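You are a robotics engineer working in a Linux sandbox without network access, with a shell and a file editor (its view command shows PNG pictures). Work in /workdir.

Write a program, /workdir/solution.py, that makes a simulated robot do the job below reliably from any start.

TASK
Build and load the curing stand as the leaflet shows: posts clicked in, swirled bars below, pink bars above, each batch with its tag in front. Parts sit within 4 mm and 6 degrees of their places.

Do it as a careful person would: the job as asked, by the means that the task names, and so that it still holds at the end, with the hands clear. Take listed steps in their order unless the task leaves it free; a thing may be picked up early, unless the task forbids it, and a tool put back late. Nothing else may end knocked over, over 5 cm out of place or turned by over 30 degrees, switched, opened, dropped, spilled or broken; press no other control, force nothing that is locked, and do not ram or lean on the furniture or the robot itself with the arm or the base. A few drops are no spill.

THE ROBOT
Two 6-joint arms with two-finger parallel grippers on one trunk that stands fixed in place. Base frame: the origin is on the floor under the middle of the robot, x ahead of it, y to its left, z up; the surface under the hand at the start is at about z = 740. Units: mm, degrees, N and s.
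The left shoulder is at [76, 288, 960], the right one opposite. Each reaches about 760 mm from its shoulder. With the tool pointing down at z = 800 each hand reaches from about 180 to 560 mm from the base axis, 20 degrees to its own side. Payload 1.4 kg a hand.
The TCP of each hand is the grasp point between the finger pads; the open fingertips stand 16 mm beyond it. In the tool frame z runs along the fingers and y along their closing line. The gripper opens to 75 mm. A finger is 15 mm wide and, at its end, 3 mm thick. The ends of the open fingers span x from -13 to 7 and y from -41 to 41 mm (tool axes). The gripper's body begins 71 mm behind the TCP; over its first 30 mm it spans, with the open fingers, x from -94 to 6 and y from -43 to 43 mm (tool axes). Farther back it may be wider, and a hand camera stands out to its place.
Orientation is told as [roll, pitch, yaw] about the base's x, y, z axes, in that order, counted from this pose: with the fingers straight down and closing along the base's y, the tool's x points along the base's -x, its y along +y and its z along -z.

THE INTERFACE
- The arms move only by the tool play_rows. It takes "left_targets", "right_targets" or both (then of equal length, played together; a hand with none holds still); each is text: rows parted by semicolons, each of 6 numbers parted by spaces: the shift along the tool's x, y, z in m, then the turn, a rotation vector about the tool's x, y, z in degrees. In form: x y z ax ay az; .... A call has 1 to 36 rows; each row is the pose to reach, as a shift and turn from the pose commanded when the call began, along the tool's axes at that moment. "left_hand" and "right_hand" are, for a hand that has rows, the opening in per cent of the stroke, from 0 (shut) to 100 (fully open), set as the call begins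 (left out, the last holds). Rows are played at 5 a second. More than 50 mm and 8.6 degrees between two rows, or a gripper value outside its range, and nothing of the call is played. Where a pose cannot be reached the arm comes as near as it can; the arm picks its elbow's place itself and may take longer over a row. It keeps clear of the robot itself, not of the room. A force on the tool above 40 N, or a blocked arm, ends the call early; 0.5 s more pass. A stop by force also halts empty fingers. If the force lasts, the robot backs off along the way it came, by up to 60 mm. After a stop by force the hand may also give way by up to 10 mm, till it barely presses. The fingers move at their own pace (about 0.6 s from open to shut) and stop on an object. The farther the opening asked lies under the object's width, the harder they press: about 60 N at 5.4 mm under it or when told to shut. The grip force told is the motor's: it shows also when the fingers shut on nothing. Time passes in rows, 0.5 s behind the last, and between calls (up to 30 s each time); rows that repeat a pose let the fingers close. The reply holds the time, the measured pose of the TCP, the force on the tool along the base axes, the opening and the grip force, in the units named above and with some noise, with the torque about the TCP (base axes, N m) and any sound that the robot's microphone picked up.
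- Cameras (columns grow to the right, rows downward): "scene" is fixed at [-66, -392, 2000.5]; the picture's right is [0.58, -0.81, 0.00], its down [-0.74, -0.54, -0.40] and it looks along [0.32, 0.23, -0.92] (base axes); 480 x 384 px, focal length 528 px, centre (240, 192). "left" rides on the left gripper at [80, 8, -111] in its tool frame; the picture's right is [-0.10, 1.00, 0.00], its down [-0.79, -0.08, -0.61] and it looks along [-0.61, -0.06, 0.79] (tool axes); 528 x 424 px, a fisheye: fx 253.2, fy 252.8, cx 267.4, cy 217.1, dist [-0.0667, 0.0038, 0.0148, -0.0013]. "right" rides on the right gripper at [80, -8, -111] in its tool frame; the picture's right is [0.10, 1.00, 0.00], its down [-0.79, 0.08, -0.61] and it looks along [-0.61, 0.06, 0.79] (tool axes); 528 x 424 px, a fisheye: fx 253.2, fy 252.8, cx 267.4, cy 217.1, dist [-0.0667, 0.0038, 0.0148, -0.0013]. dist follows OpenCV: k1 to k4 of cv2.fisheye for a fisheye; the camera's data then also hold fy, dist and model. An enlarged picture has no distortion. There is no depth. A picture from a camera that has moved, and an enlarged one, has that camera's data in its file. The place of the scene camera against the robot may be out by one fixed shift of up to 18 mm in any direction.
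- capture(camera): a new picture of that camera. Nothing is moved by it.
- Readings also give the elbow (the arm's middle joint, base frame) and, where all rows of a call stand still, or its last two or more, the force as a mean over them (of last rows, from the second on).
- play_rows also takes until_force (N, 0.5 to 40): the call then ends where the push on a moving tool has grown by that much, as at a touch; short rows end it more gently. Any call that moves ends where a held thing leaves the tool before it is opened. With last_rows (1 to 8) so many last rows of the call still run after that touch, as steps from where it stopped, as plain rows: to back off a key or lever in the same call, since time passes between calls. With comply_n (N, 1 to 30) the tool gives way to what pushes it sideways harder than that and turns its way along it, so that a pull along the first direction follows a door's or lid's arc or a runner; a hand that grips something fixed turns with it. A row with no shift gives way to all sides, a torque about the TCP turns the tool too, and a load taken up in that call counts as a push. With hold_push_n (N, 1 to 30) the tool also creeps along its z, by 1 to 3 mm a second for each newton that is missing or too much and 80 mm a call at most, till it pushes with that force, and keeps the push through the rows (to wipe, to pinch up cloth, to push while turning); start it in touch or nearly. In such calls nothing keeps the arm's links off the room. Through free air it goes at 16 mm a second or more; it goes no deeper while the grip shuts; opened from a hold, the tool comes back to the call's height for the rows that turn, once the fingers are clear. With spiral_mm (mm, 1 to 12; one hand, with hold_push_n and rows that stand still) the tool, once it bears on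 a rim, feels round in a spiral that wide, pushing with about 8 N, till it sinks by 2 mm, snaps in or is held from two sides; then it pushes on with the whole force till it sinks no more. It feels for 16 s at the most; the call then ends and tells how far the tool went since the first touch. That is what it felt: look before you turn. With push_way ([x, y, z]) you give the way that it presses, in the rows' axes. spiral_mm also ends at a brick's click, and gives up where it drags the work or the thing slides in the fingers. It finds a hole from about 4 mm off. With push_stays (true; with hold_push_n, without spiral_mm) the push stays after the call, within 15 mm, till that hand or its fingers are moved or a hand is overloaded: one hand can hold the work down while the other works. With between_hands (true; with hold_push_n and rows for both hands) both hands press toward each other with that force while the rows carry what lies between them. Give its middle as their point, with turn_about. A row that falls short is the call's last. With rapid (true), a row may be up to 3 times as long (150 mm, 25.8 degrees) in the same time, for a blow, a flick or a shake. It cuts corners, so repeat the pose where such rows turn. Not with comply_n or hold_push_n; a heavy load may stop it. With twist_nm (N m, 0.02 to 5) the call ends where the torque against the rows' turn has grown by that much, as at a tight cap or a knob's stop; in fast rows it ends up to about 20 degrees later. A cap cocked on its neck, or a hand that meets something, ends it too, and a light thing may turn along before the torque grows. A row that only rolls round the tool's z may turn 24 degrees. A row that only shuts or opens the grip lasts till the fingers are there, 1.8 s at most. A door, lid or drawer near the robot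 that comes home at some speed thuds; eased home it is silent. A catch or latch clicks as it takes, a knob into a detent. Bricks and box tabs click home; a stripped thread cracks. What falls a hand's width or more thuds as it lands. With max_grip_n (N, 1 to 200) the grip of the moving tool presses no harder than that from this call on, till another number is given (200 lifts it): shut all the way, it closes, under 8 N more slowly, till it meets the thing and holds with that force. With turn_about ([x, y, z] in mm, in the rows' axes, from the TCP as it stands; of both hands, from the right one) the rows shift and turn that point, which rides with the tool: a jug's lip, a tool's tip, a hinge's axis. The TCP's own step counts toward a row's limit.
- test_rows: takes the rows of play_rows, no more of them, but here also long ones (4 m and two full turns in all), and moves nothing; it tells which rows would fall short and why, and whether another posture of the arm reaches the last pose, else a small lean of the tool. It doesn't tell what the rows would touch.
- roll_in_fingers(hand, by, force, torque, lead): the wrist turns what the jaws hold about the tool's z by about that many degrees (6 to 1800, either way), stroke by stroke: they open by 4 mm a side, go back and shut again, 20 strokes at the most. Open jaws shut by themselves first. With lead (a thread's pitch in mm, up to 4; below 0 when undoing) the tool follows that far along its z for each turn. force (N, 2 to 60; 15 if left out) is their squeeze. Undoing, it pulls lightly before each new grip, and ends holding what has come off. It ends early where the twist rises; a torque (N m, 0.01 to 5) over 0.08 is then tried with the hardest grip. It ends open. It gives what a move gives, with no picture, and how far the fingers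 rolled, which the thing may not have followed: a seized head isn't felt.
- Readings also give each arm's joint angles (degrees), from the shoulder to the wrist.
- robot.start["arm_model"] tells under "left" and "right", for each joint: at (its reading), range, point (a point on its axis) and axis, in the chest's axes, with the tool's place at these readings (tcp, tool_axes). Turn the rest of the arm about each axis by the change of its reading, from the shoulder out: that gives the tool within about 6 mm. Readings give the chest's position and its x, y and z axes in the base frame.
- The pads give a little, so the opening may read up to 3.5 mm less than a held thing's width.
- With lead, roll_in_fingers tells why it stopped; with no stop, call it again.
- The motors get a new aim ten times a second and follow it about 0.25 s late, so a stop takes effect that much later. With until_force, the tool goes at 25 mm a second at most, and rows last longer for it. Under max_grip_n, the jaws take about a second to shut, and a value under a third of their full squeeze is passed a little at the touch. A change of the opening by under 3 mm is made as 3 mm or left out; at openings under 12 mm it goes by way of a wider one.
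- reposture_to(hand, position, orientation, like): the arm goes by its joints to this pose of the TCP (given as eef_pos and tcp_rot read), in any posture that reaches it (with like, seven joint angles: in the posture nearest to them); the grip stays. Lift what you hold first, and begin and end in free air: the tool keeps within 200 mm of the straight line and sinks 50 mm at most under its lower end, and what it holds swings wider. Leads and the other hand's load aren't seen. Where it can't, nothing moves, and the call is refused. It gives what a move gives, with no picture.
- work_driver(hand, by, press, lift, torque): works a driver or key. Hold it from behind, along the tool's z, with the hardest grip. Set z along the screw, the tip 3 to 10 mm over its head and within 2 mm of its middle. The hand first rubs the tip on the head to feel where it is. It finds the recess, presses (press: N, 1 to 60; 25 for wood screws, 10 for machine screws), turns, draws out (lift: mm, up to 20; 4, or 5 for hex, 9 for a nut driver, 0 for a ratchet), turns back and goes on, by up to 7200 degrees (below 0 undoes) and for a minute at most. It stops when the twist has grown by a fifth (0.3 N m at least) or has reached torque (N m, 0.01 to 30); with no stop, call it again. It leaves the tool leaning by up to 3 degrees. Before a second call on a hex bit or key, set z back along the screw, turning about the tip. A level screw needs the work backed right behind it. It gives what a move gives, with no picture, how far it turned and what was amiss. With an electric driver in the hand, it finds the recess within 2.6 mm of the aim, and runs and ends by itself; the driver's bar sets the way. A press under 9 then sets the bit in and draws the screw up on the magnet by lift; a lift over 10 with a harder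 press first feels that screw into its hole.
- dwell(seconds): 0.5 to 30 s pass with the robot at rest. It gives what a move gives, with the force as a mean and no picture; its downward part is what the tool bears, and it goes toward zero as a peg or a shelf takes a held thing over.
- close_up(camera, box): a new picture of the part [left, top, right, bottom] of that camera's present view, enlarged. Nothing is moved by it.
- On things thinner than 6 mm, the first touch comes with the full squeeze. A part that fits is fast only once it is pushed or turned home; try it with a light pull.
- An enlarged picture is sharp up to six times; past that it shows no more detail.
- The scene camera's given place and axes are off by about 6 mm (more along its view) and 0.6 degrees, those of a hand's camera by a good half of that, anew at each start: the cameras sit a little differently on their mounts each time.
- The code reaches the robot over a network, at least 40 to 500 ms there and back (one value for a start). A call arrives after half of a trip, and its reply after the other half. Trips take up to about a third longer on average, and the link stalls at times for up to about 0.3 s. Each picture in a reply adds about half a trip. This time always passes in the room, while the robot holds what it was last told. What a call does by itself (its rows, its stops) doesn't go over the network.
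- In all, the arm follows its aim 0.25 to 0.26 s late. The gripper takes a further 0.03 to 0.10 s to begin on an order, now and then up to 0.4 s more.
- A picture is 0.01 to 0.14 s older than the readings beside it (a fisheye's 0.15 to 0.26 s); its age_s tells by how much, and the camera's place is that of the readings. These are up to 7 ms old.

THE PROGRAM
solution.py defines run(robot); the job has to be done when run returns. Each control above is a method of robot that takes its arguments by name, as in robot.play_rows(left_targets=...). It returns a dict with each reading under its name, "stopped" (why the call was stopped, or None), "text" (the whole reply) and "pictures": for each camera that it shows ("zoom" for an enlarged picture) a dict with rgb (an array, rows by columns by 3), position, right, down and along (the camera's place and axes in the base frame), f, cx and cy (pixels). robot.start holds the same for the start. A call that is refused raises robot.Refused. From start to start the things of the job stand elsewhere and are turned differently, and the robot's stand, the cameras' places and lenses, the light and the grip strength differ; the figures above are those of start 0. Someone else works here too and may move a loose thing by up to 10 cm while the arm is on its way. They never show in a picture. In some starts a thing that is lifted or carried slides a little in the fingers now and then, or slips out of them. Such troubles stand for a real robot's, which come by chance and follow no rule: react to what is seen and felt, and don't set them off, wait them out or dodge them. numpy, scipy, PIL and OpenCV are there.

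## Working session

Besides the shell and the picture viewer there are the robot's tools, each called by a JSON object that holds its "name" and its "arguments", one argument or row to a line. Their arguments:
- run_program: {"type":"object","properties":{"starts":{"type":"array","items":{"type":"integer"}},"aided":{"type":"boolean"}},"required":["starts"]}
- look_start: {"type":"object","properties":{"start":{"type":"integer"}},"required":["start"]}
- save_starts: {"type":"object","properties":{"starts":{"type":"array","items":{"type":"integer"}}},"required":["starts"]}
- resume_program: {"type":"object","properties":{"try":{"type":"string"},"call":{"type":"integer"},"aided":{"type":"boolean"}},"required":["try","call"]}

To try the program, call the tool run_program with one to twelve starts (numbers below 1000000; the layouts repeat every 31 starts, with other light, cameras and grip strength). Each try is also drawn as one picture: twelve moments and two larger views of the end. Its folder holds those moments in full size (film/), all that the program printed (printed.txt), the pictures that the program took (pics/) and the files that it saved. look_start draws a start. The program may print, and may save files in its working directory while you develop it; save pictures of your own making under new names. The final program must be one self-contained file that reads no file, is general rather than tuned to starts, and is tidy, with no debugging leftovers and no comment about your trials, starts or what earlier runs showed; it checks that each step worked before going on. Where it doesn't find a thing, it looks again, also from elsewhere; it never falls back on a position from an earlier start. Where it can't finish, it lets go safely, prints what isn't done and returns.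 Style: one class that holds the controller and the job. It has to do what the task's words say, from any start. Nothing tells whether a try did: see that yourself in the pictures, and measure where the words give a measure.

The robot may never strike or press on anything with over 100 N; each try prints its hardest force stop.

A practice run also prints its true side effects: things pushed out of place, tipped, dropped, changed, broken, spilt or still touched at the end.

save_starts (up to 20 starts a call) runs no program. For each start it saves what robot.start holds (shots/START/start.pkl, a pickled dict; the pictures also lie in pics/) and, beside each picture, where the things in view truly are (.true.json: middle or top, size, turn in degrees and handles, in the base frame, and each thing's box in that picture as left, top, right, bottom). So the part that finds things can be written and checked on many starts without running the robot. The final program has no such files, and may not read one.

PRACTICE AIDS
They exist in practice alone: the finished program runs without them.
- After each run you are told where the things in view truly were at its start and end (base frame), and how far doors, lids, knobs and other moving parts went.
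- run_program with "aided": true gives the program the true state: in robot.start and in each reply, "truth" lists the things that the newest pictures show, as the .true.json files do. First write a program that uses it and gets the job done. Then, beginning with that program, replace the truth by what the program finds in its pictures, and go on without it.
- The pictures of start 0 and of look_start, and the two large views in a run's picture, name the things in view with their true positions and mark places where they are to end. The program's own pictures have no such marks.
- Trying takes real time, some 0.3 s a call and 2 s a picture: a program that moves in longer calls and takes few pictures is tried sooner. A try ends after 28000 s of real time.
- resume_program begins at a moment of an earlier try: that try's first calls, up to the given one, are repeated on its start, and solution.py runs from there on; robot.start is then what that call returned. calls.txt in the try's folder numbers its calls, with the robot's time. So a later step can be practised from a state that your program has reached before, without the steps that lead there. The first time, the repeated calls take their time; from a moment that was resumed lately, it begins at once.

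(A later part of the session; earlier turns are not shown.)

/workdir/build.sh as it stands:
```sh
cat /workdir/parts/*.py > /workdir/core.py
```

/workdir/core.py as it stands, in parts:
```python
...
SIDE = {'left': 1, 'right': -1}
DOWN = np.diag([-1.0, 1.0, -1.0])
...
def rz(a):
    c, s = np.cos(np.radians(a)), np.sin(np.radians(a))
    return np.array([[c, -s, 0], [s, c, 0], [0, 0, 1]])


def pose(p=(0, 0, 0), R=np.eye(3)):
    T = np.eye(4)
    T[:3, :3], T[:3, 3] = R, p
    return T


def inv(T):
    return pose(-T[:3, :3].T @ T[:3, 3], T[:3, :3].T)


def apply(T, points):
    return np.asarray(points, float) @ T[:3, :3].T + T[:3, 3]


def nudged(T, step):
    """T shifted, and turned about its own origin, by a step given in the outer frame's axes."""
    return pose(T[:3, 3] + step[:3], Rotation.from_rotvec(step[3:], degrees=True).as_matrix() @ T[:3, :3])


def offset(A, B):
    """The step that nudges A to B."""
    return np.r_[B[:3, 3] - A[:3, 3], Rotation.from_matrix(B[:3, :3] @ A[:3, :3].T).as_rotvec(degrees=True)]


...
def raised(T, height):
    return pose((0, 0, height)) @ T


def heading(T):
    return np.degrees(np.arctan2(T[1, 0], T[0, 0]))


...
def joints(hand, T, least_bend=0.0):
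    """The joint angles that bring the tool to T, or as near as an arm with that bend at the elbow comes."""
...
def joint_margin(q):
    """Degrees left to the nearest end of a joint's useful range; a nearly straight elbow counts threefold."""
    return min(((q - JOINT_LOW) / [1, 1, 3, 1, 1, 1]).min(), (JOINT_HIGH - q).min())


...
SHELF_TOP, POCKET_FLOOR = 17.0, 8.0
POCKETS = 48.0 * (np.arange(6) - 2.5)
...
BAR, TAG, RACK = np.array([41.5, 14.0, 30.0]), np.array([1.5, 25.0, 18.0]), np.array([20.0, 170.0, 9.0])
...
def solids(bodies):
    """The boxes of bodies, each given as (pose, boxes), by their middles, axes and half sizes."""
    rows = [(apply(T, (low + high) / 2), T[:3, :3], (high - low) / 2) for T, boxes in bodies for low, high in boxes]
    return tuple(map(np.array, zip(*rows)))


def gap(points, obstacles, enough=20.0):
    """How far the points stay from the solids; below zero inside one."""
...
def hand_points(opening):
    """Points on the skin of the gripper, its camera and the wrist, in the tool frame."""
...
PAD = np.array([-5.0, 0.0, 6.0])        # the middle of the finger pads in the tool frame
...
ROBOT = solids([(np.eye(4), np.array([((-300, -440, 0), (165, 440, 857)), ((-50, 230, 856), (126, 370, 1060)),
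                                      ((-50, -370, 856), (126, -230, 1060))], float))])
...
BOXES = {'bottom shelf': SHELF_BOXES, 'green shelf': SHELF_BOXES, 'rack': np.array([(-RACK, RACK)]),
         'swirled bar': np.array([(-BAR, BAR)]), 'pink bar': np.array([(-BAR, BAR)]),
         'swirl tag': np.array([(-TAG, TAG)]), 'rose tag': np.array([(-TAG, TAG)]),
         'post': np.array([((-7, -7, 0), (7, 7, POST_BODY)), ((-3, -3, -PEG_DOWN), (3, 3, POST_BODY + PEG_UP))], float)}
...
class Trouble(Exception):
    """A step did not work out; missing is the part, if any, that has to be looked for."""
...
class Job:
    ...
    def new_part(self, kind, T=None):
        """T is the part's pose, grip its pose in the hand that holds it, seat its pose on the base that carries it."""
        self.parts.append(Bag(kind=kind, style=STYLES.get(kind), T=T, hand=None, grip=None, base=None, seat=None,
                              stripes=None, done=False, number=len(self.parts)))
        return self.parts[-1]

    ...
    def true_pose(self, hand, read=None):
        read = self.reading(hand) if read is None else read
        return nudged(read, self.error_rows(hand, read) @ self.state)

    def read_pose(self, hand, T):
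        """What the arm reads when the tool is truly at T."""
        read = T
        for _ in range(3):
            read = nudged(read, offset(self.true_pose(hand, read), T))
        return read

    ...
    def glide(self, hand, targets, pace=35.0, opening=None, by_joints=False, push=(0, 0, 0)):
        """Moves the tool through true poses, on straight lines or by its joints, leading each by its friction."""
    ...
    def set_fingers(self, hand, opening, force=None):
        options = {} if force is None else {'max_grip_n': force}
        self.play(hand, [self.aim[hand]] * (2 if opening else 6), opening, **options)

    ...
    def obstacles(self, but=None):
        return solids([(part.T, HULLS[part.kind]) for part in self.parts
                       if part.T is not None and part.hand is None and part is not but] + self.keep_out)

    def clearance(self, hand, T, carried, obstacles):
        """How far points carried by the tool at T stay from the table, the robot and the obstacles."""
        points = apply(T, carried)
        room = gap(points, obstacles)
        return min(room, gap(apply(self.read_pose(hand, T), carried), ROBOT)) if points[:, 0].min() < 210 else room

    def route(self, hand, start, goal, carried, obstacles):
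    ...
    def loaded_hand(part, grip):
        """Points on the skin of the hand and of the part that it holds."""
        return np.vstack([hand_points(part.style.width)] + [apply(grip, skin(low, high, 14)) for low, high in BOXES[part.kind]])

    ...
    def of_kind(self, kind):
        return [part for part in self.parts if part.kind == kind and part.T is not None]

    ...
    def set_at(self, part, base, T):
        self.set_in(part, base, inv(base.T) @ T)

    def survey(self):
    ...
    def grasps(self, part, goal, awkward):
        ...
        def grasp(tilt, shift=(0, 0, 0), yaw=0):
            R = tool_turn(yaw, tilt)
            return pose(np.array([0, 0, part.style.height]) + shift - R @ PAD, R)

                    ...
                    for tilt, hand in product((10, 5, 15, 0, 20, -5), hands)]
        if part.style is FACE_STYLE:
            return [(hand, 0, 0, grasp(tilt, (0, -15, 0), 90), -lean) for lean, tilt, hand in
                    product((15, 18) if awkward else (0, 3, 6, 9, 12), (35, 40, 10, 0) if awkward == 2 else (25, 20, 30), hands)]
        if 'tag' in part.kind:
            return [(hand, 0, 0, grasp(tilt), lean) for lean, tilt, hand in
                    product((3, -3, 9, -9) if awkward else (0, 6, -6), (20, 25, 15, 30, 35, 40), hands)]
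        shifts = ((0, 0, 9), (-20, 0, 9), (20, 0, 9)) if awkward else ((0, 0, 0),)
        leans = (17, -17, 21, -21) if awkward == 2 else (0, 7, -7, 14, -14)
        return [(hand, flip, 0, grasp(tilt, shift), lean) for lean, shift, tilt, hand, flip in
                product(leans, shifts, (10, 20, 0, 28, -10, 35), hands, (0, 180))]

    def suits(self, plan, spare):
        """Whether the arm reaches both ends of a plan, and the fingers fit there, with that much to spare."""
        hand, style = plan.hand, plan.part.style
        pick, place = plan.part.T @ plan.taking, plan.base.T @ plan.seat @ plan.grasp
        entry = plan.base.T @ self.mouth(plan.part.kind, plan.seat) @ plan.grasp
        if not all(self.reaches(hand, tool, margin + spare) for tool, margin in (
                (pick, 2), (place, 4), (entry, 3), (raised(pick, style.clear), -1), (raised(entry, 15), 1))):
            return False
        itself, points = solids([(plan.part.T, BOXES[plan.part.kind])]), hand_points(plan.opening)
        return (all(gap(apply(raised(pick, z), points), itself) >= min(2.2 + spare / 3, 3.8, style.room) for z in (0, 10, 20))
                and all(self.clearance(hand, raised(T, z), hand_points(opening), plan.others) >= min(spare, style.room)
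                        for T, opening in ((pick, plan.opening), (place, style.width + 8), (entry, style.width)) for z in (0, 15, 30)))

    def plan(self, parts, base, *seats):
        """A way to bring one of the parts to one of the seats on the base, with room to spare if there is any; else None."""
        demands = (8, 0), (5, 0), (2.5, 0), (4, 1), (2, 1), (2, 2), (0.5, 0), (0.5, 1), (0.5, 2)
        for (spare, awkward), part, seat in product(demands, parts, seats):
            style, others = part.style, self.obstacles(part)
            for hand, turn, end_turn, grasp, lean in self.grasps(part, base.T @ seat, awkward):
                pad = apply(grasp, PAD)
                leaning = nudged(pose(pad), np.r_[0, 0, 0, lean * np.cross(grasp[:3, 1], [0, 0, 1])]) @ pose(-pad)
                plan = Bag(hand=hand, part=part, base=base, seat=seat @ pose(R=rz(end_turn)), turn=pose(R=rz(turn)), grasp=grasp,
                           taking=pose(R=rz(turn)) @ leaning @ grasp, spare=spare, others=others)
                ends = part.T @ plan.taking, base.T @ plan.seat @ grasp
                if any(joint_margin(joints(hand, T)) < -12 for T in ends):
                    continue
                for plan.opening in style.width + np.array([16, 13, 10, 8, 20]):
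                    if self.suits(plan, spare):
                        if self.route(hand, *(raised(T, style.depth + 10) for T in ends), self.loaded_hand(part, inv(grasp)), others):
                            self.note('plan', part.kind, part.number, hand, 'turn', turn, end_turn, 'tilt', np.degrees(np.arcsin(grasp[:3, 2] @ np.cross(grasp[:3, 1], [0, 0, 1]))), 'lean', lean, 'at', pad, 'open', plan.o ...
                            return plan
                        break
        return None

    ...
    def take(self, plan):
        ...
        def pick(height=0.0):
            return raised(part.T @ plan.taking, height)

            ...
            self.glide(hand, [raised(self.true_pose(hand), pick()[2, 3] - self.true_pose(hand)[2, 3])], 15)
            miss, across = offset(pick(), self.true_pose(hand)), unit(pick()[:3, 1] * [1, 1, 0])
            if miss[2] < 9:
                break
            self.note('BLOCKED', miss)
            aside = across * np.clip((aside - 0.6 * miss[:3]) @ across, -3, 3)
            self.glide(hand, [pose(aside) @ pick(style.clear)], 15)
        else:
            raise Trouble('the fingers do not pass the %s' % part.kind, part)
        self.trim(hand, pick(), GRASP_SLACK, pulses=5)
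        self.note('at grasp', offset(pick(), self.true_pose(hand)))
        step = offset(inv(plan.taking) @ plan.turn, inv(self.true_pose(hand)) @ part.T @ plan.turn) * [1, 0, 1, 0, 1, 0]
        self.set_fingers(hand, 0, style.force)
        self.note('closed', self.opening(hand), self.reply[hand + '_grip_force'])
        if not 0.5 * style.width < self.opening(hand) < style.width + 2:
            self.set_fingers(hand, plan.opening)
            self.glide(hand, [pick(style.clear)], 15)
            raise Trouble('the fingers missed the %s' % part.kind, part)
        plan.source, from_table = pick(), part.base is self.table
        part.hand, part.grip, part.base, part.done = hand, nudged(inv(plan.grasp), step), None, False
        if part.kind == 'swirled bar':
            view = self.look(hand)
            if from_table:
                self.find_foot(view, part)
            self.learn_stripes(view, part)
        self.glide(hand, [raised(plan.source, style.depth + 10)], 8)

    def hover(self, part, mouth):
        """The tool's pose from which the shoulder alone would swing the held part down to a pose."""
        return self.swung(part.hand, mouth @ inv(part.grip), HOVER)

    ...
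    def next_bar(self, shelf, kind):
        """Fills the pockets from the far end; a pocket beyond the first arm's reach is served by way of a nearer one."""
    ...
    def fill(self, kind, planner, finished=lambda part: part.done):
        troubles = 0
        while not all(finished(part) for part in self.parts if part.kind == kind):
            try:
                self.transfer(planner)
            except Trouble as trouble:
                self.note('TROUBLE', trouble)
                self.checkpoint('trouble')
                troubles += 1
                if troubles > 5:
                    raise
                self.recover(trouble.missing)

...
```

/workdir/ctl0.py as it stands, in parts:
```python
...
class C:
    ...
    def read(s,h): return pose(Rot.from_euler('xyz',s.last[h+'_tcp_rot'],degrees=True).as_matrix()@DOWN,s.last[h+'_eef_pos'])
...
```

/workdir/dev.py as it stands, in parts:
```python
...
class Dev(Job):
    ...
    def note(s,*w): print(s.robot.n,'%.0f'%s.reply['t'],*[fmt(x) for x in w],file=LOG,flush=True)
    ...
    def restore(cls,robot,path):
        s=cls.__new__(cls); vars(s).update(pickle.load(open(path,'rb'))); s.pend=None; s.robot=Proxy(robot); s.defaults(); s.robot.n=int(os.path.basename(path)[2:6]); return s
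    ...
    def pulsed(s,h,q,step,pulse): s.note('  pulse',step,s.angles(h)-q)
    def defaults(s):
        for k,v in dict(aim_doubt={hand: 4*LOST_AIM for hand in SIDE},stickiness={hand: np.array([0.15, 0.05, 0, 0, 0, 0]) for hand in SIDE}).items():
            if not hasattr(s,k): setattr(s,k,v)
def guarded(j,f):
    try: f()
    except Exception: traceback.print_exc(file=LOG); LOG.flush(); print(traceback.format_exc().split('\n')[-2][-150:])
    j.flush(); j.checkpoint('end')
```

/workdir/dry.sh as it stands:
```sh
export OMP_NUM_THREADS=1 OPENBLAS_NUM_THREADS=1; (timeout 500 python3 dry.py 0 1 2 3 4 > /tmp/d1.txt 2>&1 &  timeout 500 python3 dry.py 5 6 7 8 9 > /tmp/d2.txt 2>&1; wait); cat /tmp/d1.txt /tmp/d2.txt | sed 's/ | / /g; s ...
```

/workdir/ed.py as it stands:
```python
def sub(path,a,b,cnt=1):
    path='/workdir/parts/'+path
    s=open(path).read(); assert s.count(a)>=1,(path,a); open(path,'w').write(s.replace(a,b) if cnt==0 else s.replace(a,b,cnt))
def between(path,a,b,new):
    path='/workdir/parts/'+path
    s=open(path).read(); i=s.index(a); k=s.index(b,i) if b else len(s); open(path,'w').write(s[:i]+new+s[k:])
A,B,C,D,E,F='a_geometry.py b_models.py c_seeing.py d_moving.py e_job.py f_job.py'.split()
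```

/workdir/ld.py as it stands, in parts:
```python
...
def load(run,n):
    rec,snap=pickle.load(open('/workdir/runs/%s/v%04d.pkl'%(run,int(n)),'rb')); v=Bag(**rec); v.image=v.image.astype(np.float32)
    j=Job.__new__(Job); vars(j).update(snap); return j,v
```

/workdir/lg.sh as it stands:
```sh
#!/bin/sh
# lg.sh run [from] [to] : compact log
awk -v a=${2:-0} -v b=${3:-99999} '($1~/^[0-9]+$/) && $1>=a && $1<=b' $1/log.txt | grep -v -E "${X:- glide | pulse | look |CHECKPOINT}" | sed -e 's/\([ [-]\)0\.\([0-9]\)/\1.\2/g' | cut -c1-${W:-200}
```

```bash
cd /workdir && cp -r parts parts_bak5 && ls runs/039_start99/ck* | tail -12; ls runs/039_start95/ck*; cat ld.py; cat dry3.py | head -40
```

```text
runs/039_start99/ck0541_pink_bar.pkl
runs/039_start99/ck0567_pink_bar.pkl
runs/039_start99/ck0601_pink_bar.pkl
runs/039_start99/ck0632_pink_bar.pkl
runs/039_start99/ck0661_pink_bar.pkl
runs/039_start99/ck0664_trouble.pkl
runs/039_start99/ck0666_trouble.pkl
runs/039_start99/ck0668_trouble.pkl
runs/039_start99/ck0670_trouble.pkl
runs/039_start99/ck0672_pink_bar.pkl
runs/039_start99/ck0705_rose_tag.pkl
runs/039_start99/ck0770_end.pkl
runs/039_start95/ck0023_swirled_bar.pkl
runs/039_start95/ck0051_swirled_bar.pkl
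runs/039_start95/ck0079_swirled_bar.pkl
runs/039_start95/ck0108_swirled_bar.pkl
runs/039_start95/ck0133_swirled_bar.pkl
runs/039_start95/ck0164_swirled_bar.pkl
runs/039_start95/ck0172_trouble.pkl
runs/039_start95/ck0179_swirled_bar.pkl
runs/039_start95/ck0191_trouble.pkl
runs/039_start95/ck0198_swirled_bar.pkl
runs/039_start95/ck0210_trouble.pkl
runs/039_start95/ck0217_swirled_bar.pkl
runs/039_start95/ck0229_trouble.pkl
runs/039_start95/ck0236_swirled_bar.pkl
runs/039_start95/ck0248_trouble.pkl
runs/039_start95/ck0255_swirled_bar.pkl
runs/039_start95/ck0259_trouble.pkl
runs/039_start95/ck0261_end.pkl
import sys,pickle; sys.path.insert(0,'/workdir')
import numpy as np,cv2,core
from core import *
np.set_printoptions(precision=2,suppress=True,linewidth=200)
def load(run,n):
    rec,snap=pickle.load(open('/workdir/runs/%s/v%04d.pkl'%(run,int(n)),'rb')); v=Bag(**rec); v.image=v.image.astype(np.float32)
    j=Job.__new__(Job); vars(j).update(snap); return j,v
"""parking + final re-pick"""
from dry import *
slot=pose((SLOT_X, 0, SLOT_FLOOR + TAG[2]))
def built(j):
    for p,y in zip(j.of_kind('pink bar'),POCKETS): j.set_in(p,j.green,pose((0,y,POCKET_FLOOR+BAR[2])))
    for p,(x,y) in zip(j.of_kind('post'),HOLES): j.set_in(p,j.bottom,pose((x,y,SHELF_TOP)))
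    j.green.T=j.bottom.T@pose((0,0,SHELF_TOP+POST_BODY)); j.carry_along()
if __name__=='__main__':
  for n in range(10):
    out=[]
    for sh in ((0,0),(12,20),(-10,-20)):
        L=layout(n,sh); L['bars']=[b for b in L['bars'] if b[0]=='pink bar']; j=Dry(L); t=j.of_kind('rose tag')[0]; t.style=FACE_STYLE
        p=j.aside(t); 
        if not p: out.append('NONE'); continue
        T=j.table.T@p.seat; a='%s x%d y%d'%(j.log[-1][4:],T[0,3],T[1,3])
        j.set_in(t,j.table,p.seat); t.style=TAG_STYLE; built(j)
        p=j.plan([t],j.green,slot); out.append(a+' -> '+(j.log[-1][4:] if p else 'NONE'))
    print(n,layout(n)['bottom'][:2,3].round(),' | '.join(out),flush=True)
```

```bash
cd /workdir && cat > fb.py <<'E'
import sys,pickle,time; sys.path.insert(0,'/workdir')
from ld import *
def ck(p):
    j=Job.__new__(Job); vars(j).update(pickle.load(open('/workdir/runs/'+p+'.pkl','rb'))); return j
if __name__=='__main__':
  for p,kind in (('039_start99/ck0664_trouble','pink bar'),('039_start95/ck0164_swirled_bar','swirled bar')):
    j=ck(p); log=[]; j.note=lambda *w: log.append(w)
    bar=[b for b in j.of_kind(kind) if not b.done][0]; T0=bar.T.copy(); print(p,T0[:3,3],heading(T0))
    for h in SIDE: print(h,offset(j.read_pose(h,pose(T0[:3,3],DOWN)),pose(T0[:3,3],DOWN)))
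    for yaw in (-110,-90,-70):
        out=[]
        for x in (170,177,184,191):
            j.set_at(bar,j.table,pose((x,*T0[1:3,3]),rz(yaw))); t=time.time()
            pl=j.next_bar(j.green if kind=='pink bar' else j.bottom,kind)
            w=log[-1] if pl else None
            out.append('%d:'%x+('%s t%.0f l%d %s o%d s%.1f'%(w[3][0],w[8],w[10],w[12].round(),w[14],w[16]) if pl else 'NONE')+' (%.0fs)'%(time.time()-t))
        print(yaw,' | '.join(out),flush=True)
E
python3 fb.py
```

```text
039_start99/ck0664_trouble [ 180.3  -216.87  771.79] -77.03389587318487
left [-3.57  9.32 -4.98  2.55  0.26 -1.94]
right [-8.24 -4.85  3.9  -1.17  2.34  2.16]
-110 170:NONE (9s) | 177:NONE (9s) | 184:l t35 l-7 [-20.   0.  22.] o38 s2.0 (4s) | 191:l t35 l-14 [ 0.  0. 13.] o44 s2.5 (2s)
-90 170:NONE (11s) | 177:NONE (11s) | 184:r t10 l-21 [ 0.  0. 22.] o44 s0.5 (11s) | 191:r t10 l21 [ 0.  0. 22.] o48 s2.0 (7s)
-70 170:NONE (13s) | 177:NONE (13s) | 184:r t35 l14 [-20.   0.  22.] o44 s4.0 (4s) | 191:r t35 l7 [-20.   0.  22.] o41 s4.0 (3s)
039_start95/ck0164_swirled_bar [187.69 221.13 769.63] -78.85615399725746
left [-9.48 -0.4   1.31 -0.56  1.45 -0.48]
right [  3.31 -16.35  -5.97  -4.95  -1.12  -3.94]
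-110 170:NONE (18s) | 177:l t35 l-14 [-20.   0.  22.] o41 s0.5 (15s) | 184:l t35 l-14 [-20.   0.  22.] o44 s4.0 (5s) | 191:l t-10 l14 [ 0.  0. 13.] o44 s2.5 (3s)
-90 170:NONE (14s) | 177:NONE (14s) | 184:l t10 l21 [ 0.  0. 22.] o44 s0.5 (14s) | 191:l t0 l14 [ 0.  0. 13.] o41 s2.5 (2s)
-70 170:NONE (12s) | 177:l t-10 l-17 [20.  0. 22.] o41 s0.5 (12s) | 184:l t-10 l-14 [20.  0. 22.] o44 s2.0 (6s) | 191:l t-10 l-14 [ 0.  0. 13.] o44 s2.5 (2s)
```

```bash
cd /workdir && for f in runs/0[23]*/log.txt; do grep -H -n -E 'left the tool|the held' $f | cut -c1-170; done; grep -h -B12 -A8 'slipped out' runs/039_start99/log.txt runs/039_start101/log.txt | grep -v -E 'pulse|CHECK' | cut -c1-170
```

```text
runs/026_start2/log.txt:53:35 118 STOP stopped in row 1 (left hand): the held thing left the tool; the commanded pose is now the measured one
runs/030_start5/log.txt:730:483 1107 STOP stopped in row 6 (right hand): the held thing left the tool; the commanded pose is now the measured one [] 0.00
runs/031_start34/log.txt:276:193 319 STOP stopped in row 5 (left hand): the held thing left the tool; the commanded pose is now the measured one [] 0.00
runs/036_start66/log.txt:189:116 219 STOP stopped in row 6 (left hand): the held thing left the tool; the commanded pose is now the measured one [] 0.00
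runs/039_start101/log.txt:776:519 902 STOP stopped in row 8 (left hand): the held thing left the tool; the commanded pose is now the measured one [] 0.00
runs/039_start99/log.txt:97:62 163 STOP stopped in row 6 (left hand): the held thing left the tool; the commanded pose is now the measured one [] 0.00
55 148 follow swirled bar 8 [-0.71 -1.91 -0.11 0.00 -0.04 0.04] 0.90
55 148 follow swirled bar 7 [-0.28 -0.09 -0.19 -0.08 0.01 -0.15] 0.87
56 151 trim left 1.3y* 0.3z [0.45 0.04 -0.95 0.08 0.13 -0.10] st [0.02 -0.13 -0.16 0.07 0.05 -0.26]
57 154 glide left [-1.19 -0.43 -0.03 -0.07 -0.06 -0.08] q [4.0 4.8 147.8 23.4 -10.0 -76.8] [0.02 0.25 -0.27 0.02 0.02 -0.03] [0.00 1.00 1.00 -1.00 0.00 0.00]
57 154 trim left 0.8x [-0.74 -0.39 -0.05 0.01 0.08 -0.18] st [0.02 -0.13 -0.16 0.07 0.05 -0.26]
57 154 at grasp [-0.74 -0.37 -0.04 0.00 0.07 -0.18]
58 156 closed 27.60 28.10
59 156 look left [262.2 327.6 786.7] jump [0.49 0.48 -0.24 0.04 -0.01 0.11] b0.97 r1.00
60 156 foot 1.62 0.87
61 160 glide left [-0.50 0.20 -0.37 -0.39 0.11 0.19] q [4.0 0.30 146.3 29.3 -10.1 -76.8] [-0.40 0.00 -0.04 -0.06 0.40 0.10] [1.00 -1.00 -1.00 1.00 -1.00 -1.00]
62 163 STOP stopped in row 6 (left hand): the held thing left the tool; the commanded pose is now the measured one [] 0.00
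62 163 TROUBLE the swirled bar slipped out
63 166 glide left [-0.16 -0.19 -0.97 0.04 0.15 -0.04] q [4.3 -12.2 132.5 55.3 -10.5 -77.1] [0.04 -0.16 -0.08 0.11 -0.00 -0.04] [0.00 -1.00 -1.00 1.00 0.00 0.00]
64 172 glide left [0.97 0.54 -1.09 0.18 -0.21 0.27] q [6.2 -2.84 118.8 62.2 -0.41 1.14] [-0.01 -0.04 -0.11 0.47 -0.11 -0.16] [1.00 1.00 -1.00 -1.00 1.00 1.00]
65 172 look left [265.1 320.9 929.9] jump [-1.99 -1.31 1.06 -0.40 0.09 -0.31] b1.00 g1.00 r1.00
66 177 glide left [-4.2 -0.24 -0.23 -0.19 0.99 -0.12] q [15.2 -2.96 119.1 61.9 -0.20 -52.6] [-0.11 -0.06 -0.09 -0.94 -0.10 0.24] [1.00 -1.00 1.00 1.00 0.00 -1.00]
67 177 look left [263.4 392.3 929.6] jump [1.36 0.81 -0.29 0.04 -0.07 -0.04] b0.98 g0.98
68 184 glide left [1.90 0.87 0.05 0.42 -0.32 -0.19] q [-3.4 -6.4 122.1 62.4 0.05 56.1] [0.07 -0.12 0.24 0.23 -0.45 0.20] [-1.00 -1.00 1.00 -1.00 1.00 1.00]
69 184 look left [267.7 252.4 929.4] jump [-0.37 -0.18 -0.61 0.08 0.01 0.31] b1.00 g1.00 r1.00
--
512 888 follow pink bar 14 [-0.64 -1.17 0.07 -0.16 -0.04 0.85] 0.64
512 888 follow pink bar 14 [-0.62 -1.30 0.04 -0.39 -0.06 0.77] 0.64
515 892 trim left 2.4z* 1.8z* 1.1z* 0.7x [1.08 -0.61 -1.88 0.08 -0.01 0.17] st [0.04 0.20 -0.16 0.06 -0.07 -0.05]
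516 894 glide left [-0.54 0.71 -0.10 0.14 0.08 0.06] q [-65.3 63.1 52.9 37.9 -0.42 -34.0] [0.01 0.04 -0.03 -0.23 -0.02 -0.13] [0.00 1.00 1.00 -1.00 0.00 0.00]
516 894 trim left 0.6x [0.54 0.12 -0.08 0.23 0.07 0.23] st [0.04 0.20 -0.16 0.06 -0.07 -0.05]
516 894 at grasp [0.56 0.08 -0.07 0.23 0.06 0.24]
517 897 closed 27.90 26.00
518 899 glide left [-1.46 0.79 -4.2 0.66 0.25 -0.07] q [-65.3 61.4 52.0 40.5 -0.51 -34.1] [0.15 -0.71 0.56 -0.53 -0.01 -0.02] [-1.00 -1.00 -1.00 1.00 0.00 -1.00]
519 902 STOP stopped in row 8 (left hand): the held thing left the tool; the commanded pose is now the measured one [] 0.00
519 902 TROUBLE the pink bar slipped out
520 904 glide left [0.24 -0.23 -2.43 0.20 0.04 0.06] q [-65.2 59.1 22.3 71.6 -0.54 -34.3] [0.03 -0.34 0.03 0.04 -0.04 -0.01] [0.00 1.00 -1.00 1.00 0.00 0.00]
521 909 glide left [2.08 1.35 -2.45 0.36 0.06 0.44] q [-62.7 47.8 50.1 60.7 0.16 2.83] [-0.23 -0.37 0.20 -0.19 -0.14 -0.17] [1.00 1.00 1.00 -1.00 1.00 1.00]
522 909 look left [292.0 -151.2 918.6] jump [-1.45 -1.97 0.67 -0.36 0.27 -0.07] b0.73 g0.99
523 914 glide left [-1.79 -0.94 -1.63 -0.08 0.21 -0.54] q [-52.3 40.3 62.6 64.3 -15.8 -51.0] [0.20 -0.05 -0.34 0.25 0.24 0.30] [1.00 -1.00 1.00 1.00 -1.00 -1.00]
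524 914 look left [333.7 -77.6 917.3] jump [2.38 0.50 -1.45 -0.04 -0.17 0.16] g0.98
525 918 glide left [-1.20 -0.47 0.59 0.19 0.03 0.11] q [-55.2 39.0 70.0 40.2 -3.4 -3.8] [0.16 -0.11 0.39 -0.41 -0.25 -0.20] [-1.00 1.00 1.00 -1.00 1.00 1.00]
526 918 look left [349.5 -127.3 910.6] jump [0.80 1.22 1.46 -0.15 -0.11 -0.08] g1.00
```

```bash
cd /workdir && for s in "026_start2 35" "030_start5 483" "031_start34 193" "036_start66 116"; do set -- $s; echo == $1; X='pulse|CHECK| look | trim ' sh lg.sh runs/$1 $(($2-12)) $(($2+14)) | cut -c1-150 | tail -n 16; done; grep -h ' grip ' runs/03[3-9]*/log.txt | awk '{gsub(/[\[\]]/,""); z=$(NF-4); if (z<-3.5) print}' | wc -l
```

```text
== 026_start2
25 77 glide right [.64 1.40 -1.79 -.63 .39 -.07]
26 77 follow swirled bar 9 [-.73 3.7 -.39 .14 .05 -.12] .91
26 77 follow swirled bar 11 [.88 1.84 -.33 .21 .14 .02] .86
26 77 plan swirled bar 9 left turn 0 0 tilt 20.00 lean -21 at [20.0 .00 22.0] open 48 spare 2
28 101 glide right [1.47 -.35 -.19 -.17 -.33 -.21]
30 111 glide left [1.18 -.08 .47 .14 -.22 -.42]
31 111 follow swirled bar 9 [1.06 -4.3 -.07 -.04 .24 .51] .79
31 111 follow swirled bar 11 [.52 -2.64 -.44 -.07 -.17 .20] .92
33 115 glide left [-5.6 1.23 -.89 -.11 2.03 .84]
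34 116 at grasp [.22 .22 .17 -.94 .05 -.60]
35 118 STOP stopped in row 1 (left hand): the held thing left the tool; the commanded pose is now the measured one
35 118 closed 27.70 29.60
36 120 glide left [3.3 -1.37 .77 -.33 -.75 -.31]
38 129 glide left [-3.5 1.82 -4.1 .61 .56 -.08]
39 129 grip swirled bar [-1.36 -.20 -.73 -.41 -.72 -.35] .90
39 129 miss [3.0 -4.5 -.37 -.25 .08 -.31]
== 030_start5
471 1085 glide right [.42 -.44 -.69 -.11 .07 -.25] q [8.1 5.2 119.5 35.2 5.2 1.98] [.01 -.11 .02 .07 .12 .18] [-1.00 -1.00 1.00 -1.00 1.00 1.00]
472 1085 follow post 4 [-2.30 .03 -.16 3.7 .12 .15] .64
476 1094 glide right [-3.3 5.2 5.5 1.41 .56 .70] q [5.0 11.5 128.3 20.0 9.6 3.9] [-.14 .84 .41 -1.68 -1.55 .08] [-1.00 1.00 1.00 -1.00 1.00 1.00]
481 1102 at grasp [-2.75 5.2 5.6 1.64 .46 .50]
482 1104 closed 12.90 56.20
483 1107 STOP stopped in row 6 (right hand): the held thing left the tool; the commanded pose is now the measured one [] .00
483 1107 TROUBLE the post slipped out
== 031_start34
193 319 TROUBLE the swirled bar slipped out
194 324 glide left [-.65 1.27 -1.32 .39 .35 .31] q [-15.8 48.2 50.7 77.8 2.30 -65.6] [-.10 -.37 .31 -.47 -.30 -.20] [-1.00 1.00 -1.00 1.00 1.00 1.00]
196 327 glide left [.71 -1.10 -1.11 -.13 -.14 .13] q [-24.6 27.2 85.6 64.4 2.55 -57.2] [.04 -.15 -.02 .33 .15 -.25] [-1.00 -1.00 1.00 -1.00 .00 1.00]
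198 330 glide left [.62 1.00 -.01 -.21 .04 -.21] q [-34.3 4.2 115.0 57.9 2.55 -47.4] [-.32 .09 -.15 .15 .25 .57] [-1.00 -1.00 1.00 -1.00 .00 1.00]
199 330 bar swirled bar .95 [372.1 219.1] 85.54
199 330 bar swirled bar .94 [428.2 206.3] 85.50
199 330 bar swirled bar .93 [499.6 240.9] 84.82
199 330 bar swirled bar .89 [571.1 236.8] -72.39
199 330 plan swirled bar 12 left turn 180 0 tilt 28.00 lean 0 at [.00 .00 13.0] open 44 spare 8
201 340 glide left [-.22 -.73 .79 -.12 -.40 -.62] q [-7.2 18.4 118.7 38.8 -25.8 -88.7] [.05 .27 -.17 .08 .09 .62] [1.00 1.00 1.00 -1.00 -1.00 -1.00]
202 340 follow swirled bar 12 [-.41 -.65 -.66 -.17 .08 .12] .90
202 340 follow swirled bar 10 [.14 -1.47 -.80 -.02 .04 .12] .95
203 342 glide left [.15 1.06 .60 .04 .04 .18] q [-7.1 24.5 122.3 29.3 -25.9 -88.4] [-.17 .07 .03 -.08 .01 -.03] [1.00 1.00 1.00 -1.00 .00 1.00]
204 343 at grasp [.74 -.15 1.41 -.28 -.10 .18]
205 346 closed 27.70 28.80
206 348 glide left [-.90 -1.60 .42 .24 .04 -.12] q [-7.1 21.7 121.0 33.5 -25.9 -88.4] [.43 .07 -.03 -.04 -.19 -.22] [-1.00 -1.00 -1.00 1.00 1.00 .00]
== 036_start66
114 214 foot 1.08 .86
115 217 glide left [-.59 -1.99 -1.67 -.42 .47 -.47] q [10.4 36.5 96.0 43.1 9.7 73.4] [.11 -.45 .27 -.37 .45 .33] [.00 -1.00 -1.00 1.00 -1.00 -1.00]
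116 219 STOP stopped in row 6 (left hand): the held thing left the tool; the commanded pose is now the measured one [] .00
116 219 TROUBLE the swirled bar slipped out
117 221 glide left [-.67 -.79 -2.90 -.07 .49 -.09] q [10.7 16.8 104.7 38.9 8.3 72.5] [.16 -.46 -.03 -.05 -.03 -.03] [.00 -1.00 -1.00 1.00 .00 .00]
118 227 glide left [-1.14 -.79 -1.54 -.24 .45 -.35] q [9.0 42.3 58.4 78.1 .10 1.92] [.02 -.31 -.03 -.24 .20 .32] [-1.00 1.00 -1.00 1.00 -1.00 -1.00]
120 231 glide left [-.89 .55 .22 -.07 -.36 .40] q [13.7 42.3 58.1 78.3 -.28 -47.8] [-.14 .63 -1.06 .75 .12 -.14] [1.00 -1.00 1.00 -1.00 -1.00 -1.00]
122 237 glide left [1.99 2.23 .09 .43 -.36 -.03] q [3.9 36.0 68.5 74.3 -.21 52.2] [-.11 -.16 .32 .19 -.41 .14] [-1.00 -1.00 1.00 -1.00 1.00 1.00]
123 237 refound swirled bar .95 [-5.3 -5.5 -74.8 -1.26 15.0 -.37]
123 237 plan swirled bar 10 left turn 0 0 tilt 10.00 lean 0 at [.00 .00 13.0] open 44 spare 8
125 252 glide left [-.54 .78 .21 .06 .22 .59] q [9.3 34.1 93.7 47.9 9.7 73.3] [-.03 -.01 .18 -.35 -.17 -.52] [1.00 1.00 1.00 -1.00 1.00 1.00]
126 252 follow swirled bar 10 [-.30 -.26 -.78 .22 .03 -.04] .93
126 252 follow swirled bar 7 [-.29 -1.30 -.68 .06 -.12 -.13] .85
128 256 glide left [-.36 -.37 .33 -.06 -.06 .06] q [9.5 38.5 97.3 39.8 10.1 73.1] [.00 .16 -.17 -.02 .02 -.09] [1.00 1.00 1.00 -1.00 -1.00 -1.00]
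128 256 at grasp [-.36 -.37 .33 -.06 -.06 .06]
129 258 closed 27.70 27.10
38
```

```bash
cd /workdir && cat > e14.py <<'E'
from ed import *
sub(C,"stripes=None, done=False, number=len(self.parts)))","stripes=None, failed=[], done=False, number=len(self.parts)))")
sub(F,"leans = (17, -17, 21, -21) if awkward == 2","leans = (17, -17, 21, -21) if awkward == 2")
sub(F,"""        itself, points = solids([(plan.part.T, BOXES[plan.part.kind])]), hand_points(plan.opening)
        return (all(gap(apply(raised(pick, z), points), itself) >= min(2.2 + spare / 3, 3.8, style.room) for z in (0, 10, 20))
                and all(self.clearance(hand, raised(T, z), hand_points(opening), plan.others) >= min(spare, style.room)
                        for T, opening in ((pick, plan.opening), (place, style.width + 8), (entry, style.width)) for z in (0, 15, 30)))
""","""        itself, points = solids([(plan.part.T, BOXES[plan.part.kind])]), hand_points(plan.opening)
        tips = points[points[:, 2] > 12] if plan.brushing else points
        return (all(gap(apply(raised(pick, z), tips), itself) >= min(2.2 + spare / 3, 3.8, style.room) for z in (0, 10, 20))
                and all(self.clearance(hand, raised(T, z), hand_points(opening), plan.others, max(spare - style.room, 0)) >= min(spare, style.room)
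                        for T, opening in ((pick, plan.opening), (place, style.width + 8), (entry, style.width)) for z in (0, 15, 30)))
""")
sub(D,"""    def clearance(self, hand, T, carried, obstacles):
        \"\"\"How far points carried by the tool at T stay from the table, the robot and the obstacles.\"\"\"
        points = apply(T, carried)
        room = gap(points, obstacles)
        return min(room, gap(apply(self.read_pose(hand, T), carried), ROBOT)) if points[:, 0].min() < 210 else room
""","""    def clearance(self, hand, T, carried, obstacles, berth=0.0):
        \"\"\"How far points carried by the tool at T stay from the obstacles, and from a berth round the robot.\"\"\"
        points = apply(T, carried)
        room = gap(points, obstacles)
        return min(room, gap(apply(self.read_pose(hand, T), carried), ROBOT) - berth) if points[:, 0].min() < 210 else room
""")
sub(F,"""                pad = apply(grasp, PAD)
                leaning = nudged(pose(pad), np.r_[0, 0, 0, lean * np.cross(grasp[:3, 1], [0, 0, 1])]) @ pose(-pad)
""","""                pad = apply(grasp, PAD)
                pivot = pad - (0, 0, 14 * brushing)
                leaning = nudged(pose(pivot), np.r_[0, 0, 0, lean * np.cross(grasp[:3, 1], [0, 0, 1])]) @ pose(-pivot)
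""")
sub(F,"""            style, others = part.style, self.obstacles(part)
""","""            style, others, brushing = part.style, self.obstacles(part), awkward == 2 and 'bar' in part.kind
""")
sub(F,"spare=spare, others=others)","spare=spare, others=others, brushing=brushing)")
sub(F,"""                if any(joint_margin(joints(hand, T)) < -12 for T in ends):
""","""                if any(joint_margin(joints(hand, T)) < -12 for T in ends) or any(np.allclose(plan.taking, T) for T in part.failed):
""")
sub(F,"""        else:
            raise Trouble('the fingers do not pass the %s' % part.kind, part)
""","""        else:
            part.failed.append(plan.taking)
            raise Trouble('the fingers do not pass the %s' % part.kind, part)
""")
sub(F,"""        if not 0.5 * style.width < self.opening(hand) < style.width + 2:
            self.set_fingers(hand, plan.opening)
            self.glide(hand, [pick(style.clear)], 15)
""","""        if 'bar' in part.kind and part.base is self.table and 1 < self.opening(hand) - style.width < 8:
            self.draw_out(plan)
        if not 0.5 * style.width < self.opening(hand) < style.width + (1 if 'bar' in part.kind else 2):
            part.failed.append(plan.taking)
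            self.set_fingers(hand, plan.opening)
            self.glide(hand, [pick(style.clear)], 15)
""")
sub(F,"""    def hover(self, part, mouth):""","""    def draw_out(self, plan):
        \"\"\"Shifts a bar that leaning fingers pinch askew away from the trunk, to where it can be taken squarely.\"\"\"
        hand, bar, start = plan.hand, plan.part, self.true_pose(plan.hand)
        carried = np.r_[self.loaded_hand(bar, inv(start) @ bar.T), hand_points(plan.opening)]
        far = next((x for x in (30, 22, 15, 10) if gap(apply(pose((x, 0, 8)) @ start, carried), plan.others) > 4), 0)
        self.glide(hand, [pose(step) @ start for step in ((0, 0, 3), (far, 0, 3), (far, 0, 0))], 8)
        self.set_at(bar, self.table, pose((far, 0, 0)) @ bar.T)
        self.note('drawn', far, self.opening(hand))

    def hover(self, part, mouth):""")
sub(F,"if troubles > 5:","if troubles > 7:")
E
python3 e14.py && sh build.sh && python3 - <<'E'
import re
s=open('/workdir/fb.py').read()
s=s.replace("return j\n","[vars(p).setdefault('failed',[]) for p in j.parts]; return j\n").replace("(170,177,184,191)","(173,177,181,186)")
open('/workdir/fb.py','w').write(s)
s=open('/workdir/dev.py').read()
s=s.replace("    def defaults(s):\n","    def defaults(s):\n        for p in s.parts: vars(p).setdefault('failed',[])\n")
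open('/workdir/dev.py','w').write(s)
E
python3 fb.py
```

```text
039_start99/ck0664_trouble [ 180.3  -216.87  771.79] -77.03389587318487
left [-3.57  9.32 -4.98  2.55  0.26 -1.94]
right [-8.24 -4.85  3.9  -1.17  2.34  2.16]
-110 173:NONE (9s) | 177:l t20 l-17 [-20.   0.  22.] o41 s0.5 (8s) | 181:l t28 l-17 [-20.   0.  22.] o44 s2.0 (5s) | 186:l t28 l-14 [-20.   0.  22.] o44 s4.0 (3s)
-90 173:NONE (10s) | 177:r t10 l-21 [20.  0. 22.] o41 s0.5 (11s) | 181:r t10 l21 [ 0.  0. 22.] o41 s2.0 (6s) | 186:r t10 l17 [-20.   0.  22.] o41 s2.0 (5s)
-70 173:r t20 l21 [-20.   0.  22.] o41 s0.5 (12s) | 177:r t28 l17 [-20.   0.  22.] o41 s2.0 (7s) | 181:r t20 l17 [-20.   0.  22.] o44 s2.0 (6s) | 186:r t35 l14 [-20.   0.  22.] o44 s4.0 (4s)
039_start95/ck0164_swirled_bar [187.69 221.13 769.63] -78.85615399725746
left [-9.48 -0.4   1.31 -0.56  1.45 -0.48]
right [  3.31 -16.35  -5.97  -4.95  -1.12  -3.94]
-110 173:l t20 l-21 [-20.   0.  22.] o41 s2.0 (10s) | 177:l t0 l17 [20.  0. 22.] o38 s2.0 (9s) | 181:l t35 l-14 [-20.   0.  22.] o44 s2.0 (9s) | 186:l t-10 l14 [20.  0. 22.] o44 s4.0 (5s)
-90 173:NONE (14s) | 177:l t10 l21 [ 0.  0. 22.] o41 s0.5 (14s) | 181:l t0 l17 [ 0.  0. 22.] o38 s2.0 (7s) | 186:l t10 l17 [ 0.  0. 22.] o44 s2.0 (7s)
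-70 173:l t0 l-21 [20.  0. 22.] o41 s2.0 (7s) | 177:l t0 l-17 [20.  0. 22.] o38 s2.0 (7s) | 181:r t35 l17 [-20.   0.  22.] o41 s2.0 (6s) | 186:l t-10 l-14 [20.  0. 22.] o44 s4.0 (4s)
```

```bash
cd /workdir && cat > mkres.sh <<'E'
#!/bin/sh
# mkres.sh CKPATH 'python statement using j' : writes a resume wrapper as solution.py
cat > solution.py <<EOF
import sys; sys.path.insert(0,'/workdir')
from dev import *
def run(robot):
    j=Dev.restore(robot,'/workdir/runs/$1.pkl')
    def go():
        $2
    guarded(j,go)
EOF
E
sh mkres.sh 039_start95/ck0164_swirled_bar "j.fill('swirled bar', lambda: j.next_bar(j.bottom,'swirled bar'))"; cat solution.py; (sh dry.sh 2>&1 | tail -14 | cut -c1-250)
```

```text
import sys; sys.path.insert(0,'/workdir')
from dev import *
def run(robot):
    j=Dev.restore(robot,'/workdir/runs/039_start95/ck0164_swirled_bar.pkl')
    def go():
        j.fill('swirled bar', lambda: j.next_bar(j.bottom,'swirled bar'))
    guarded(j,go)
0 OK 9s sw14Rt10 sw15Rt20 sw16Rt28 sw13Lt28l-14 sw17Lt20 sw18Lt10 sw19Lt20l-6 ro20Rt25@0,-15,13 po6Lt29 po3Rt15 po5Rt22 po4Rt15 gr1Rt-5~ pi8Rt20 pi7Rt35l-7 pi9Rt10 pi10Rt10 pi11Rt10 pi12Rt10 ro20Rt20
1 OK 6s sw13Lt35 sw14Lt20 sw15Lt20 sw16Lt10 sw17Lt10 sw18Lt20 sw19Lt20l-6 ro20Rt25l-9@0,-15,13 po6Lt29 po3Rt36 po5Lt29 po4Rt36 gr1Lt10~ pi7Lt20 pi8Lt35l14 pi9Rt35 pi10Rt28 pi11Rt20 pi12Rt10l7 ro20Rt20
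2 OK 16s sw14Rt35 sw15Lt28 sw16Lt20 sw17Lt10 sw18Lt20 sw13Rt28l14! sw19Lt20l-6 ro20Rt30@0,-15,13 po6Lt22 po3Rt15 po5Lt29 po4Rt22 gr1Rt0@0,-48,14~ pi8Rt35 pi9Rt28 pi10Rt20 pi11Rt10 pi12Rt10 pi7Rt0l14! ro20Lt20
3 OK 13s sw13Rt28 sw15Rt35l-7 sw14Lt28 sw16Lt20 sw17Lt10 sw18Lt28 sw19Lt25l-6 ro20Rt30l-9@0,-15,13 po6Lt36 po3Rt29 po5Lt36~ po4Rt36 gr1Rt15~ pi7Lt35l14~ pi8Rt35 pi9Rt28 pi10Rt20 pi11Rt20 pi12Rt20 ro20Lt20
4 OK 11s sw14Lt10 sw15Lt10 sw16Lt10 sw17Lt10 sw18Lt10 sw13Lt10l14! sw19Lt20l-6 ro20Rt25@0,-15,13 po6Lt15 po3Rt29 po5Lt22 po4Lt29 gr1Lt0! pi7Lt10l-7 pi8Lt28 pi9Lt20 pi10Rt28 pi11Rt20 pi12Rt10 ro20Rt20
5 OK 9s sw14Rt20 sw15Rt35 sw13Lt28l-14 sw16Lt20 sw17Lt10 sw18Lt10 sw19Lt20l-6 ro20Rt25@0,-15,13 po6Lt29 po3Rt15 po5Lt36 po4Rt15 gr1Rt0! pi8Rt20 pi7Rt20l-14 pi9Rt10 pi10Rt10 pi11Rt10 pi12Rt0l7 ro20Lt20
6 OK 22s sw13Lt20l7 sw14Lt10 sw15Lt10 sw16Lt10 sw17Lt10 sw18Lt20 sw19Lt20l-6 ro20Rt30l-3@0,-15,13 po6Lt22 po3Rt36 po5Lt29 po4Rt36 gr1Lt0! pi8Lt20 pi9Lt28 pi10Rt35@-20,0,22~ pi11Rt28~ pi12Rt28 pi7Rt28l14@-20,0,22~ ro20Rt25
7 OK 9s sw14Rt10 sw13Rt10l14 sw15Lt28 sw16Lt20 sw17Lt10 sw18Lt10 sw19Lt20l-6 ro20Rt25@0,-15,13 po6Lt29 po3Rt15 po5Lt36 po4Rt22 gr1Rt0! pi9Rt28 pi8Rt20 pi7Rt20l-14 pi10Rt10 pi11Rt10 pi12Rt10 ro20Lt20
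8 OK 9s sw14Lt20 sw13Lt20l14 sw15Lt10 sw16Lt10 sw17Lt10 sw18Lt10 sw19Lt20l-6 ro20Rt25@0,-15,13 po6Lt15 po3Rt29 po5Lt22 po4Rt36 gr1Lt0! pi8Lt20 pi7Lt20l-14 pi9Lt20l14 pi10Rt28 pi11Rt20 pi12Rt10 ro20Rt20
9 OK 20s sw13Rt10 sw14Rt20 sw15Rt20 sw16Rt35l-7 sw17Lt28 sw18Lt28l7 sw19Lt40l-3~ ro20Rt25l-3@0,-15,13 po6Lt43~ po3Rt22 po5Rt36 po4Rt29 gr1Rt5 pi7Rt28 pi8Rt20 pi9Rt10 pi10Rt10 pi11Rt10 pi12Rt20l-14 ro20Rt20
```

{"name": "resume_program", "arguments": {
  "try": "039_start95",
  "call": 164
}}

```text
start 95: the program ran to its end; ended at 332 s after 24 calls; force stops 0; side effects: none; picture: runs/040_start95/film.png
truly, at the start (base frame, mm): bottom slatted shelf middle [415.0, -20.0, 748.0], turned -90.0 degrees; green-ended shelf middle [267.0, -7.0, 748.0], turned -90.0 degrees; swirled soap bar middle [199.0, 224.0, 770.0], turned -78.0 degrees; swirled soap bar middle [279.0, 245.0, 770.0], turned -85.0 degrees; swirled soap bar middle [339.0, 235.0, 770.0], turned -92.0 degrees; swirled soap bar middle [395.0, 262.0, 770.0], turned -81.0 degrees; swirled soap bar middle [450.0, 240.0, 770.0], turned -95.0 degrees; swirled soap bar middle [562.0, 241.0, 770.0], turned -77.0 degrees; batch tag middle [525.0, 100.0, 764.0], turned -87.0 degrees; rose clay soap bar middle [200.0, -275.0, 770.0], turned -95.0 degrees; rose clay soap bar middle [278.0, -254.0, 770.0], turned -85.0 degrees; rose clay soap bar middle [338.0, -300.0, 770.0], turned -92.0 degrees; rose clay soap bar middle [397.0, -304.0, 770.0], turned -86.0 degrees; rose clay soap bar middle [450.0, -297.0, 770.0], turned -86.0 degrees; rose clay soap bar middle [519.0, -272.0, 770.0], turned -93.0 degrees; batch tag middle [537.0, -170.0, 764.0], turned -87.0 degrees
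truly, at the end (base frame, mm): bottom slatted shelf middle [414.0, -20.0, 748.0], turned -90.0 degrees; green-ended shelf middle [267.0, -7.0, 748.0], turned -90.0 degrees; swirled soap bar middle [422.0, 101.0, 778.0], turned 0.0 degrees; swirled soap bar middle [424.0, -140.0, 778.0], turned -180.0 degrees; swirled soap bar middle [423.0, -91.0, 778.0], turned 0.0 degrees; swirled soap bar middle [423.0, -43.0, 778.0], turned 0.0 degrees; swirled soap bar middle [423.0, 5.0, 778.0], turned 0.0 degrees; swirled soap bar middle [424.0, 52.0, 778.0], turned 0.0 degrees; batch tag middle [525.0, 100.0, 764.0], turned -87.0 degrees; rose clay soap bar middle [200.0, -275.0, 770.0], turned -95.0 degrees; rose clay soap bar middle [278.0, -254.0, 770.0], turned -85.0 degrees; rose clay soap bar middle [338.0, -300.0, 770.0], turned -92.0 degrees; rose clay soap bar middle [397.0, -304.0, 770.0], turned -86.0 degrees; rose clay soap bar middle [450.0, -297.0, 770.0], turned -86.0 degrees; rose clay soap bar middle [519.0, -272.0, 770.0], turned -93.0 degrees; batch tag middle [537.0, -170.0, 764.0], turned -87.0 degrees
```

```bash
cd /workdir && sh lg.sh runs/040_start95 | cut -c1-170 | head -30; cat > front.py <<'E'
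import sys; sys.path.insert(0,'/workdir')
from dev import *
def run(robot):
    """front bars with the trunk pretended nearer, to exercise the last-resort grasps"""
    j=Dev(robot)
    def go():
        j.survey()
        for kind,shelf,seats in (('swirled bar',j.bottom,(5,4)),('pink bar',j.bottom,(0,1))):
            bars=sorted(j.of_kind(kind),key=lambda b:b.T[0,3]); bar=bars[0]; hand='left' if kind[0]=='s' else 'right'
            x=j.read_pose(hand,pose(bar.T[:3,3],DOWN))[0,3]
            want=188 if abs(abs(heading(bar.T))-90)<8 else 184
            m,a,h=core.ROBOT; old=m.copy(); m[0,0]+=x-want
            j.note('FRONT',kind,x,heading(bar.T),x-want)
            j.fill(kind,lambda: j.plan([bar],shelf,pose((0,POCKETS[seats[0]],POCKET_FLOOR+BAR[2]))),lambda p:p is not bar or p.done)
            m[:]=old
    guarded(j,go)
E
cp front.py solution.py
```

```text
164 288 plan swirled bar 11 left turn 0 0 tilt .00 lean -14 at [20.0 .00 22.0] open 41 spare 2
166 301 follow swirled bar 11 [1.47 -1.07 .26 -.19 .13 -.57] .94
166 301 trim left .9x [1.28 -.34 -1.78 .18 -.36 -.07] st [.31 .02 -.09 -.04 .22 .11]
167 303 trim left .6y [.33 .56 .94 .18 -.37 .03] st [.31 .02 -.09 -.04 .22 .11]
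167 303 at grasp [.33 .57 .89 .18 -.37 .02]
168 305 closed 31.00 28.00
169 308 drawn 30 27.60
171 308 foot -2.09 1.11
174 318 grip swirled bar [-.04 -.62 .02 .13 .11 .16] .97
174 318 miss [1.79 -2.25 -6.7 .11 .28 -.37]
176 320 trim left 3.2y* 1.2y .7z [-.51 .23 -1.70 .18 .33 .19] st [.30 -.08 -.09 -.05 .30 .14]
177 320 grip swirled bar [.04 -.02 -.07 .20 -.03 -.10] .99
177 320 miss [-2.17 -.62 3.1 -.39 -.13 -.28]
180 324 trim left 2.4x* 1.6y 1.2y .4x [.00 .15 .26 -.31 .23 -.05] st [.30 -.12 -.19 .06 .30 .09]
181 324 grip swirled bar [-.02 .08 .06 .10 .02 -.09] .98
181 324 miss [.29 .42 -.26 .20 -.20 .16]
183 326 grip swirled bar [.04 -.02 -.08 .13 -.05 -.01] .98
183 326 in [-1.59 .58 -4.9 .17 .76 -.14] seen [-1.57 .37 -4.0 .21 .73 -.15] [-4.9 1.90 -.10]
184 328 down [.34 -.15 1.05 .07 .06 -.15] [9.3 -3.4 -1.80]
185 328 grip swirled bar [-.01 .04 .03 .09 .01 -.00] .98
185 328 seen [-.78 .53 1.26 .14 .09 -.15]
188 332 result swirled bar [-1.15 .07 .10 -.02 -1.05 .10] .96
```

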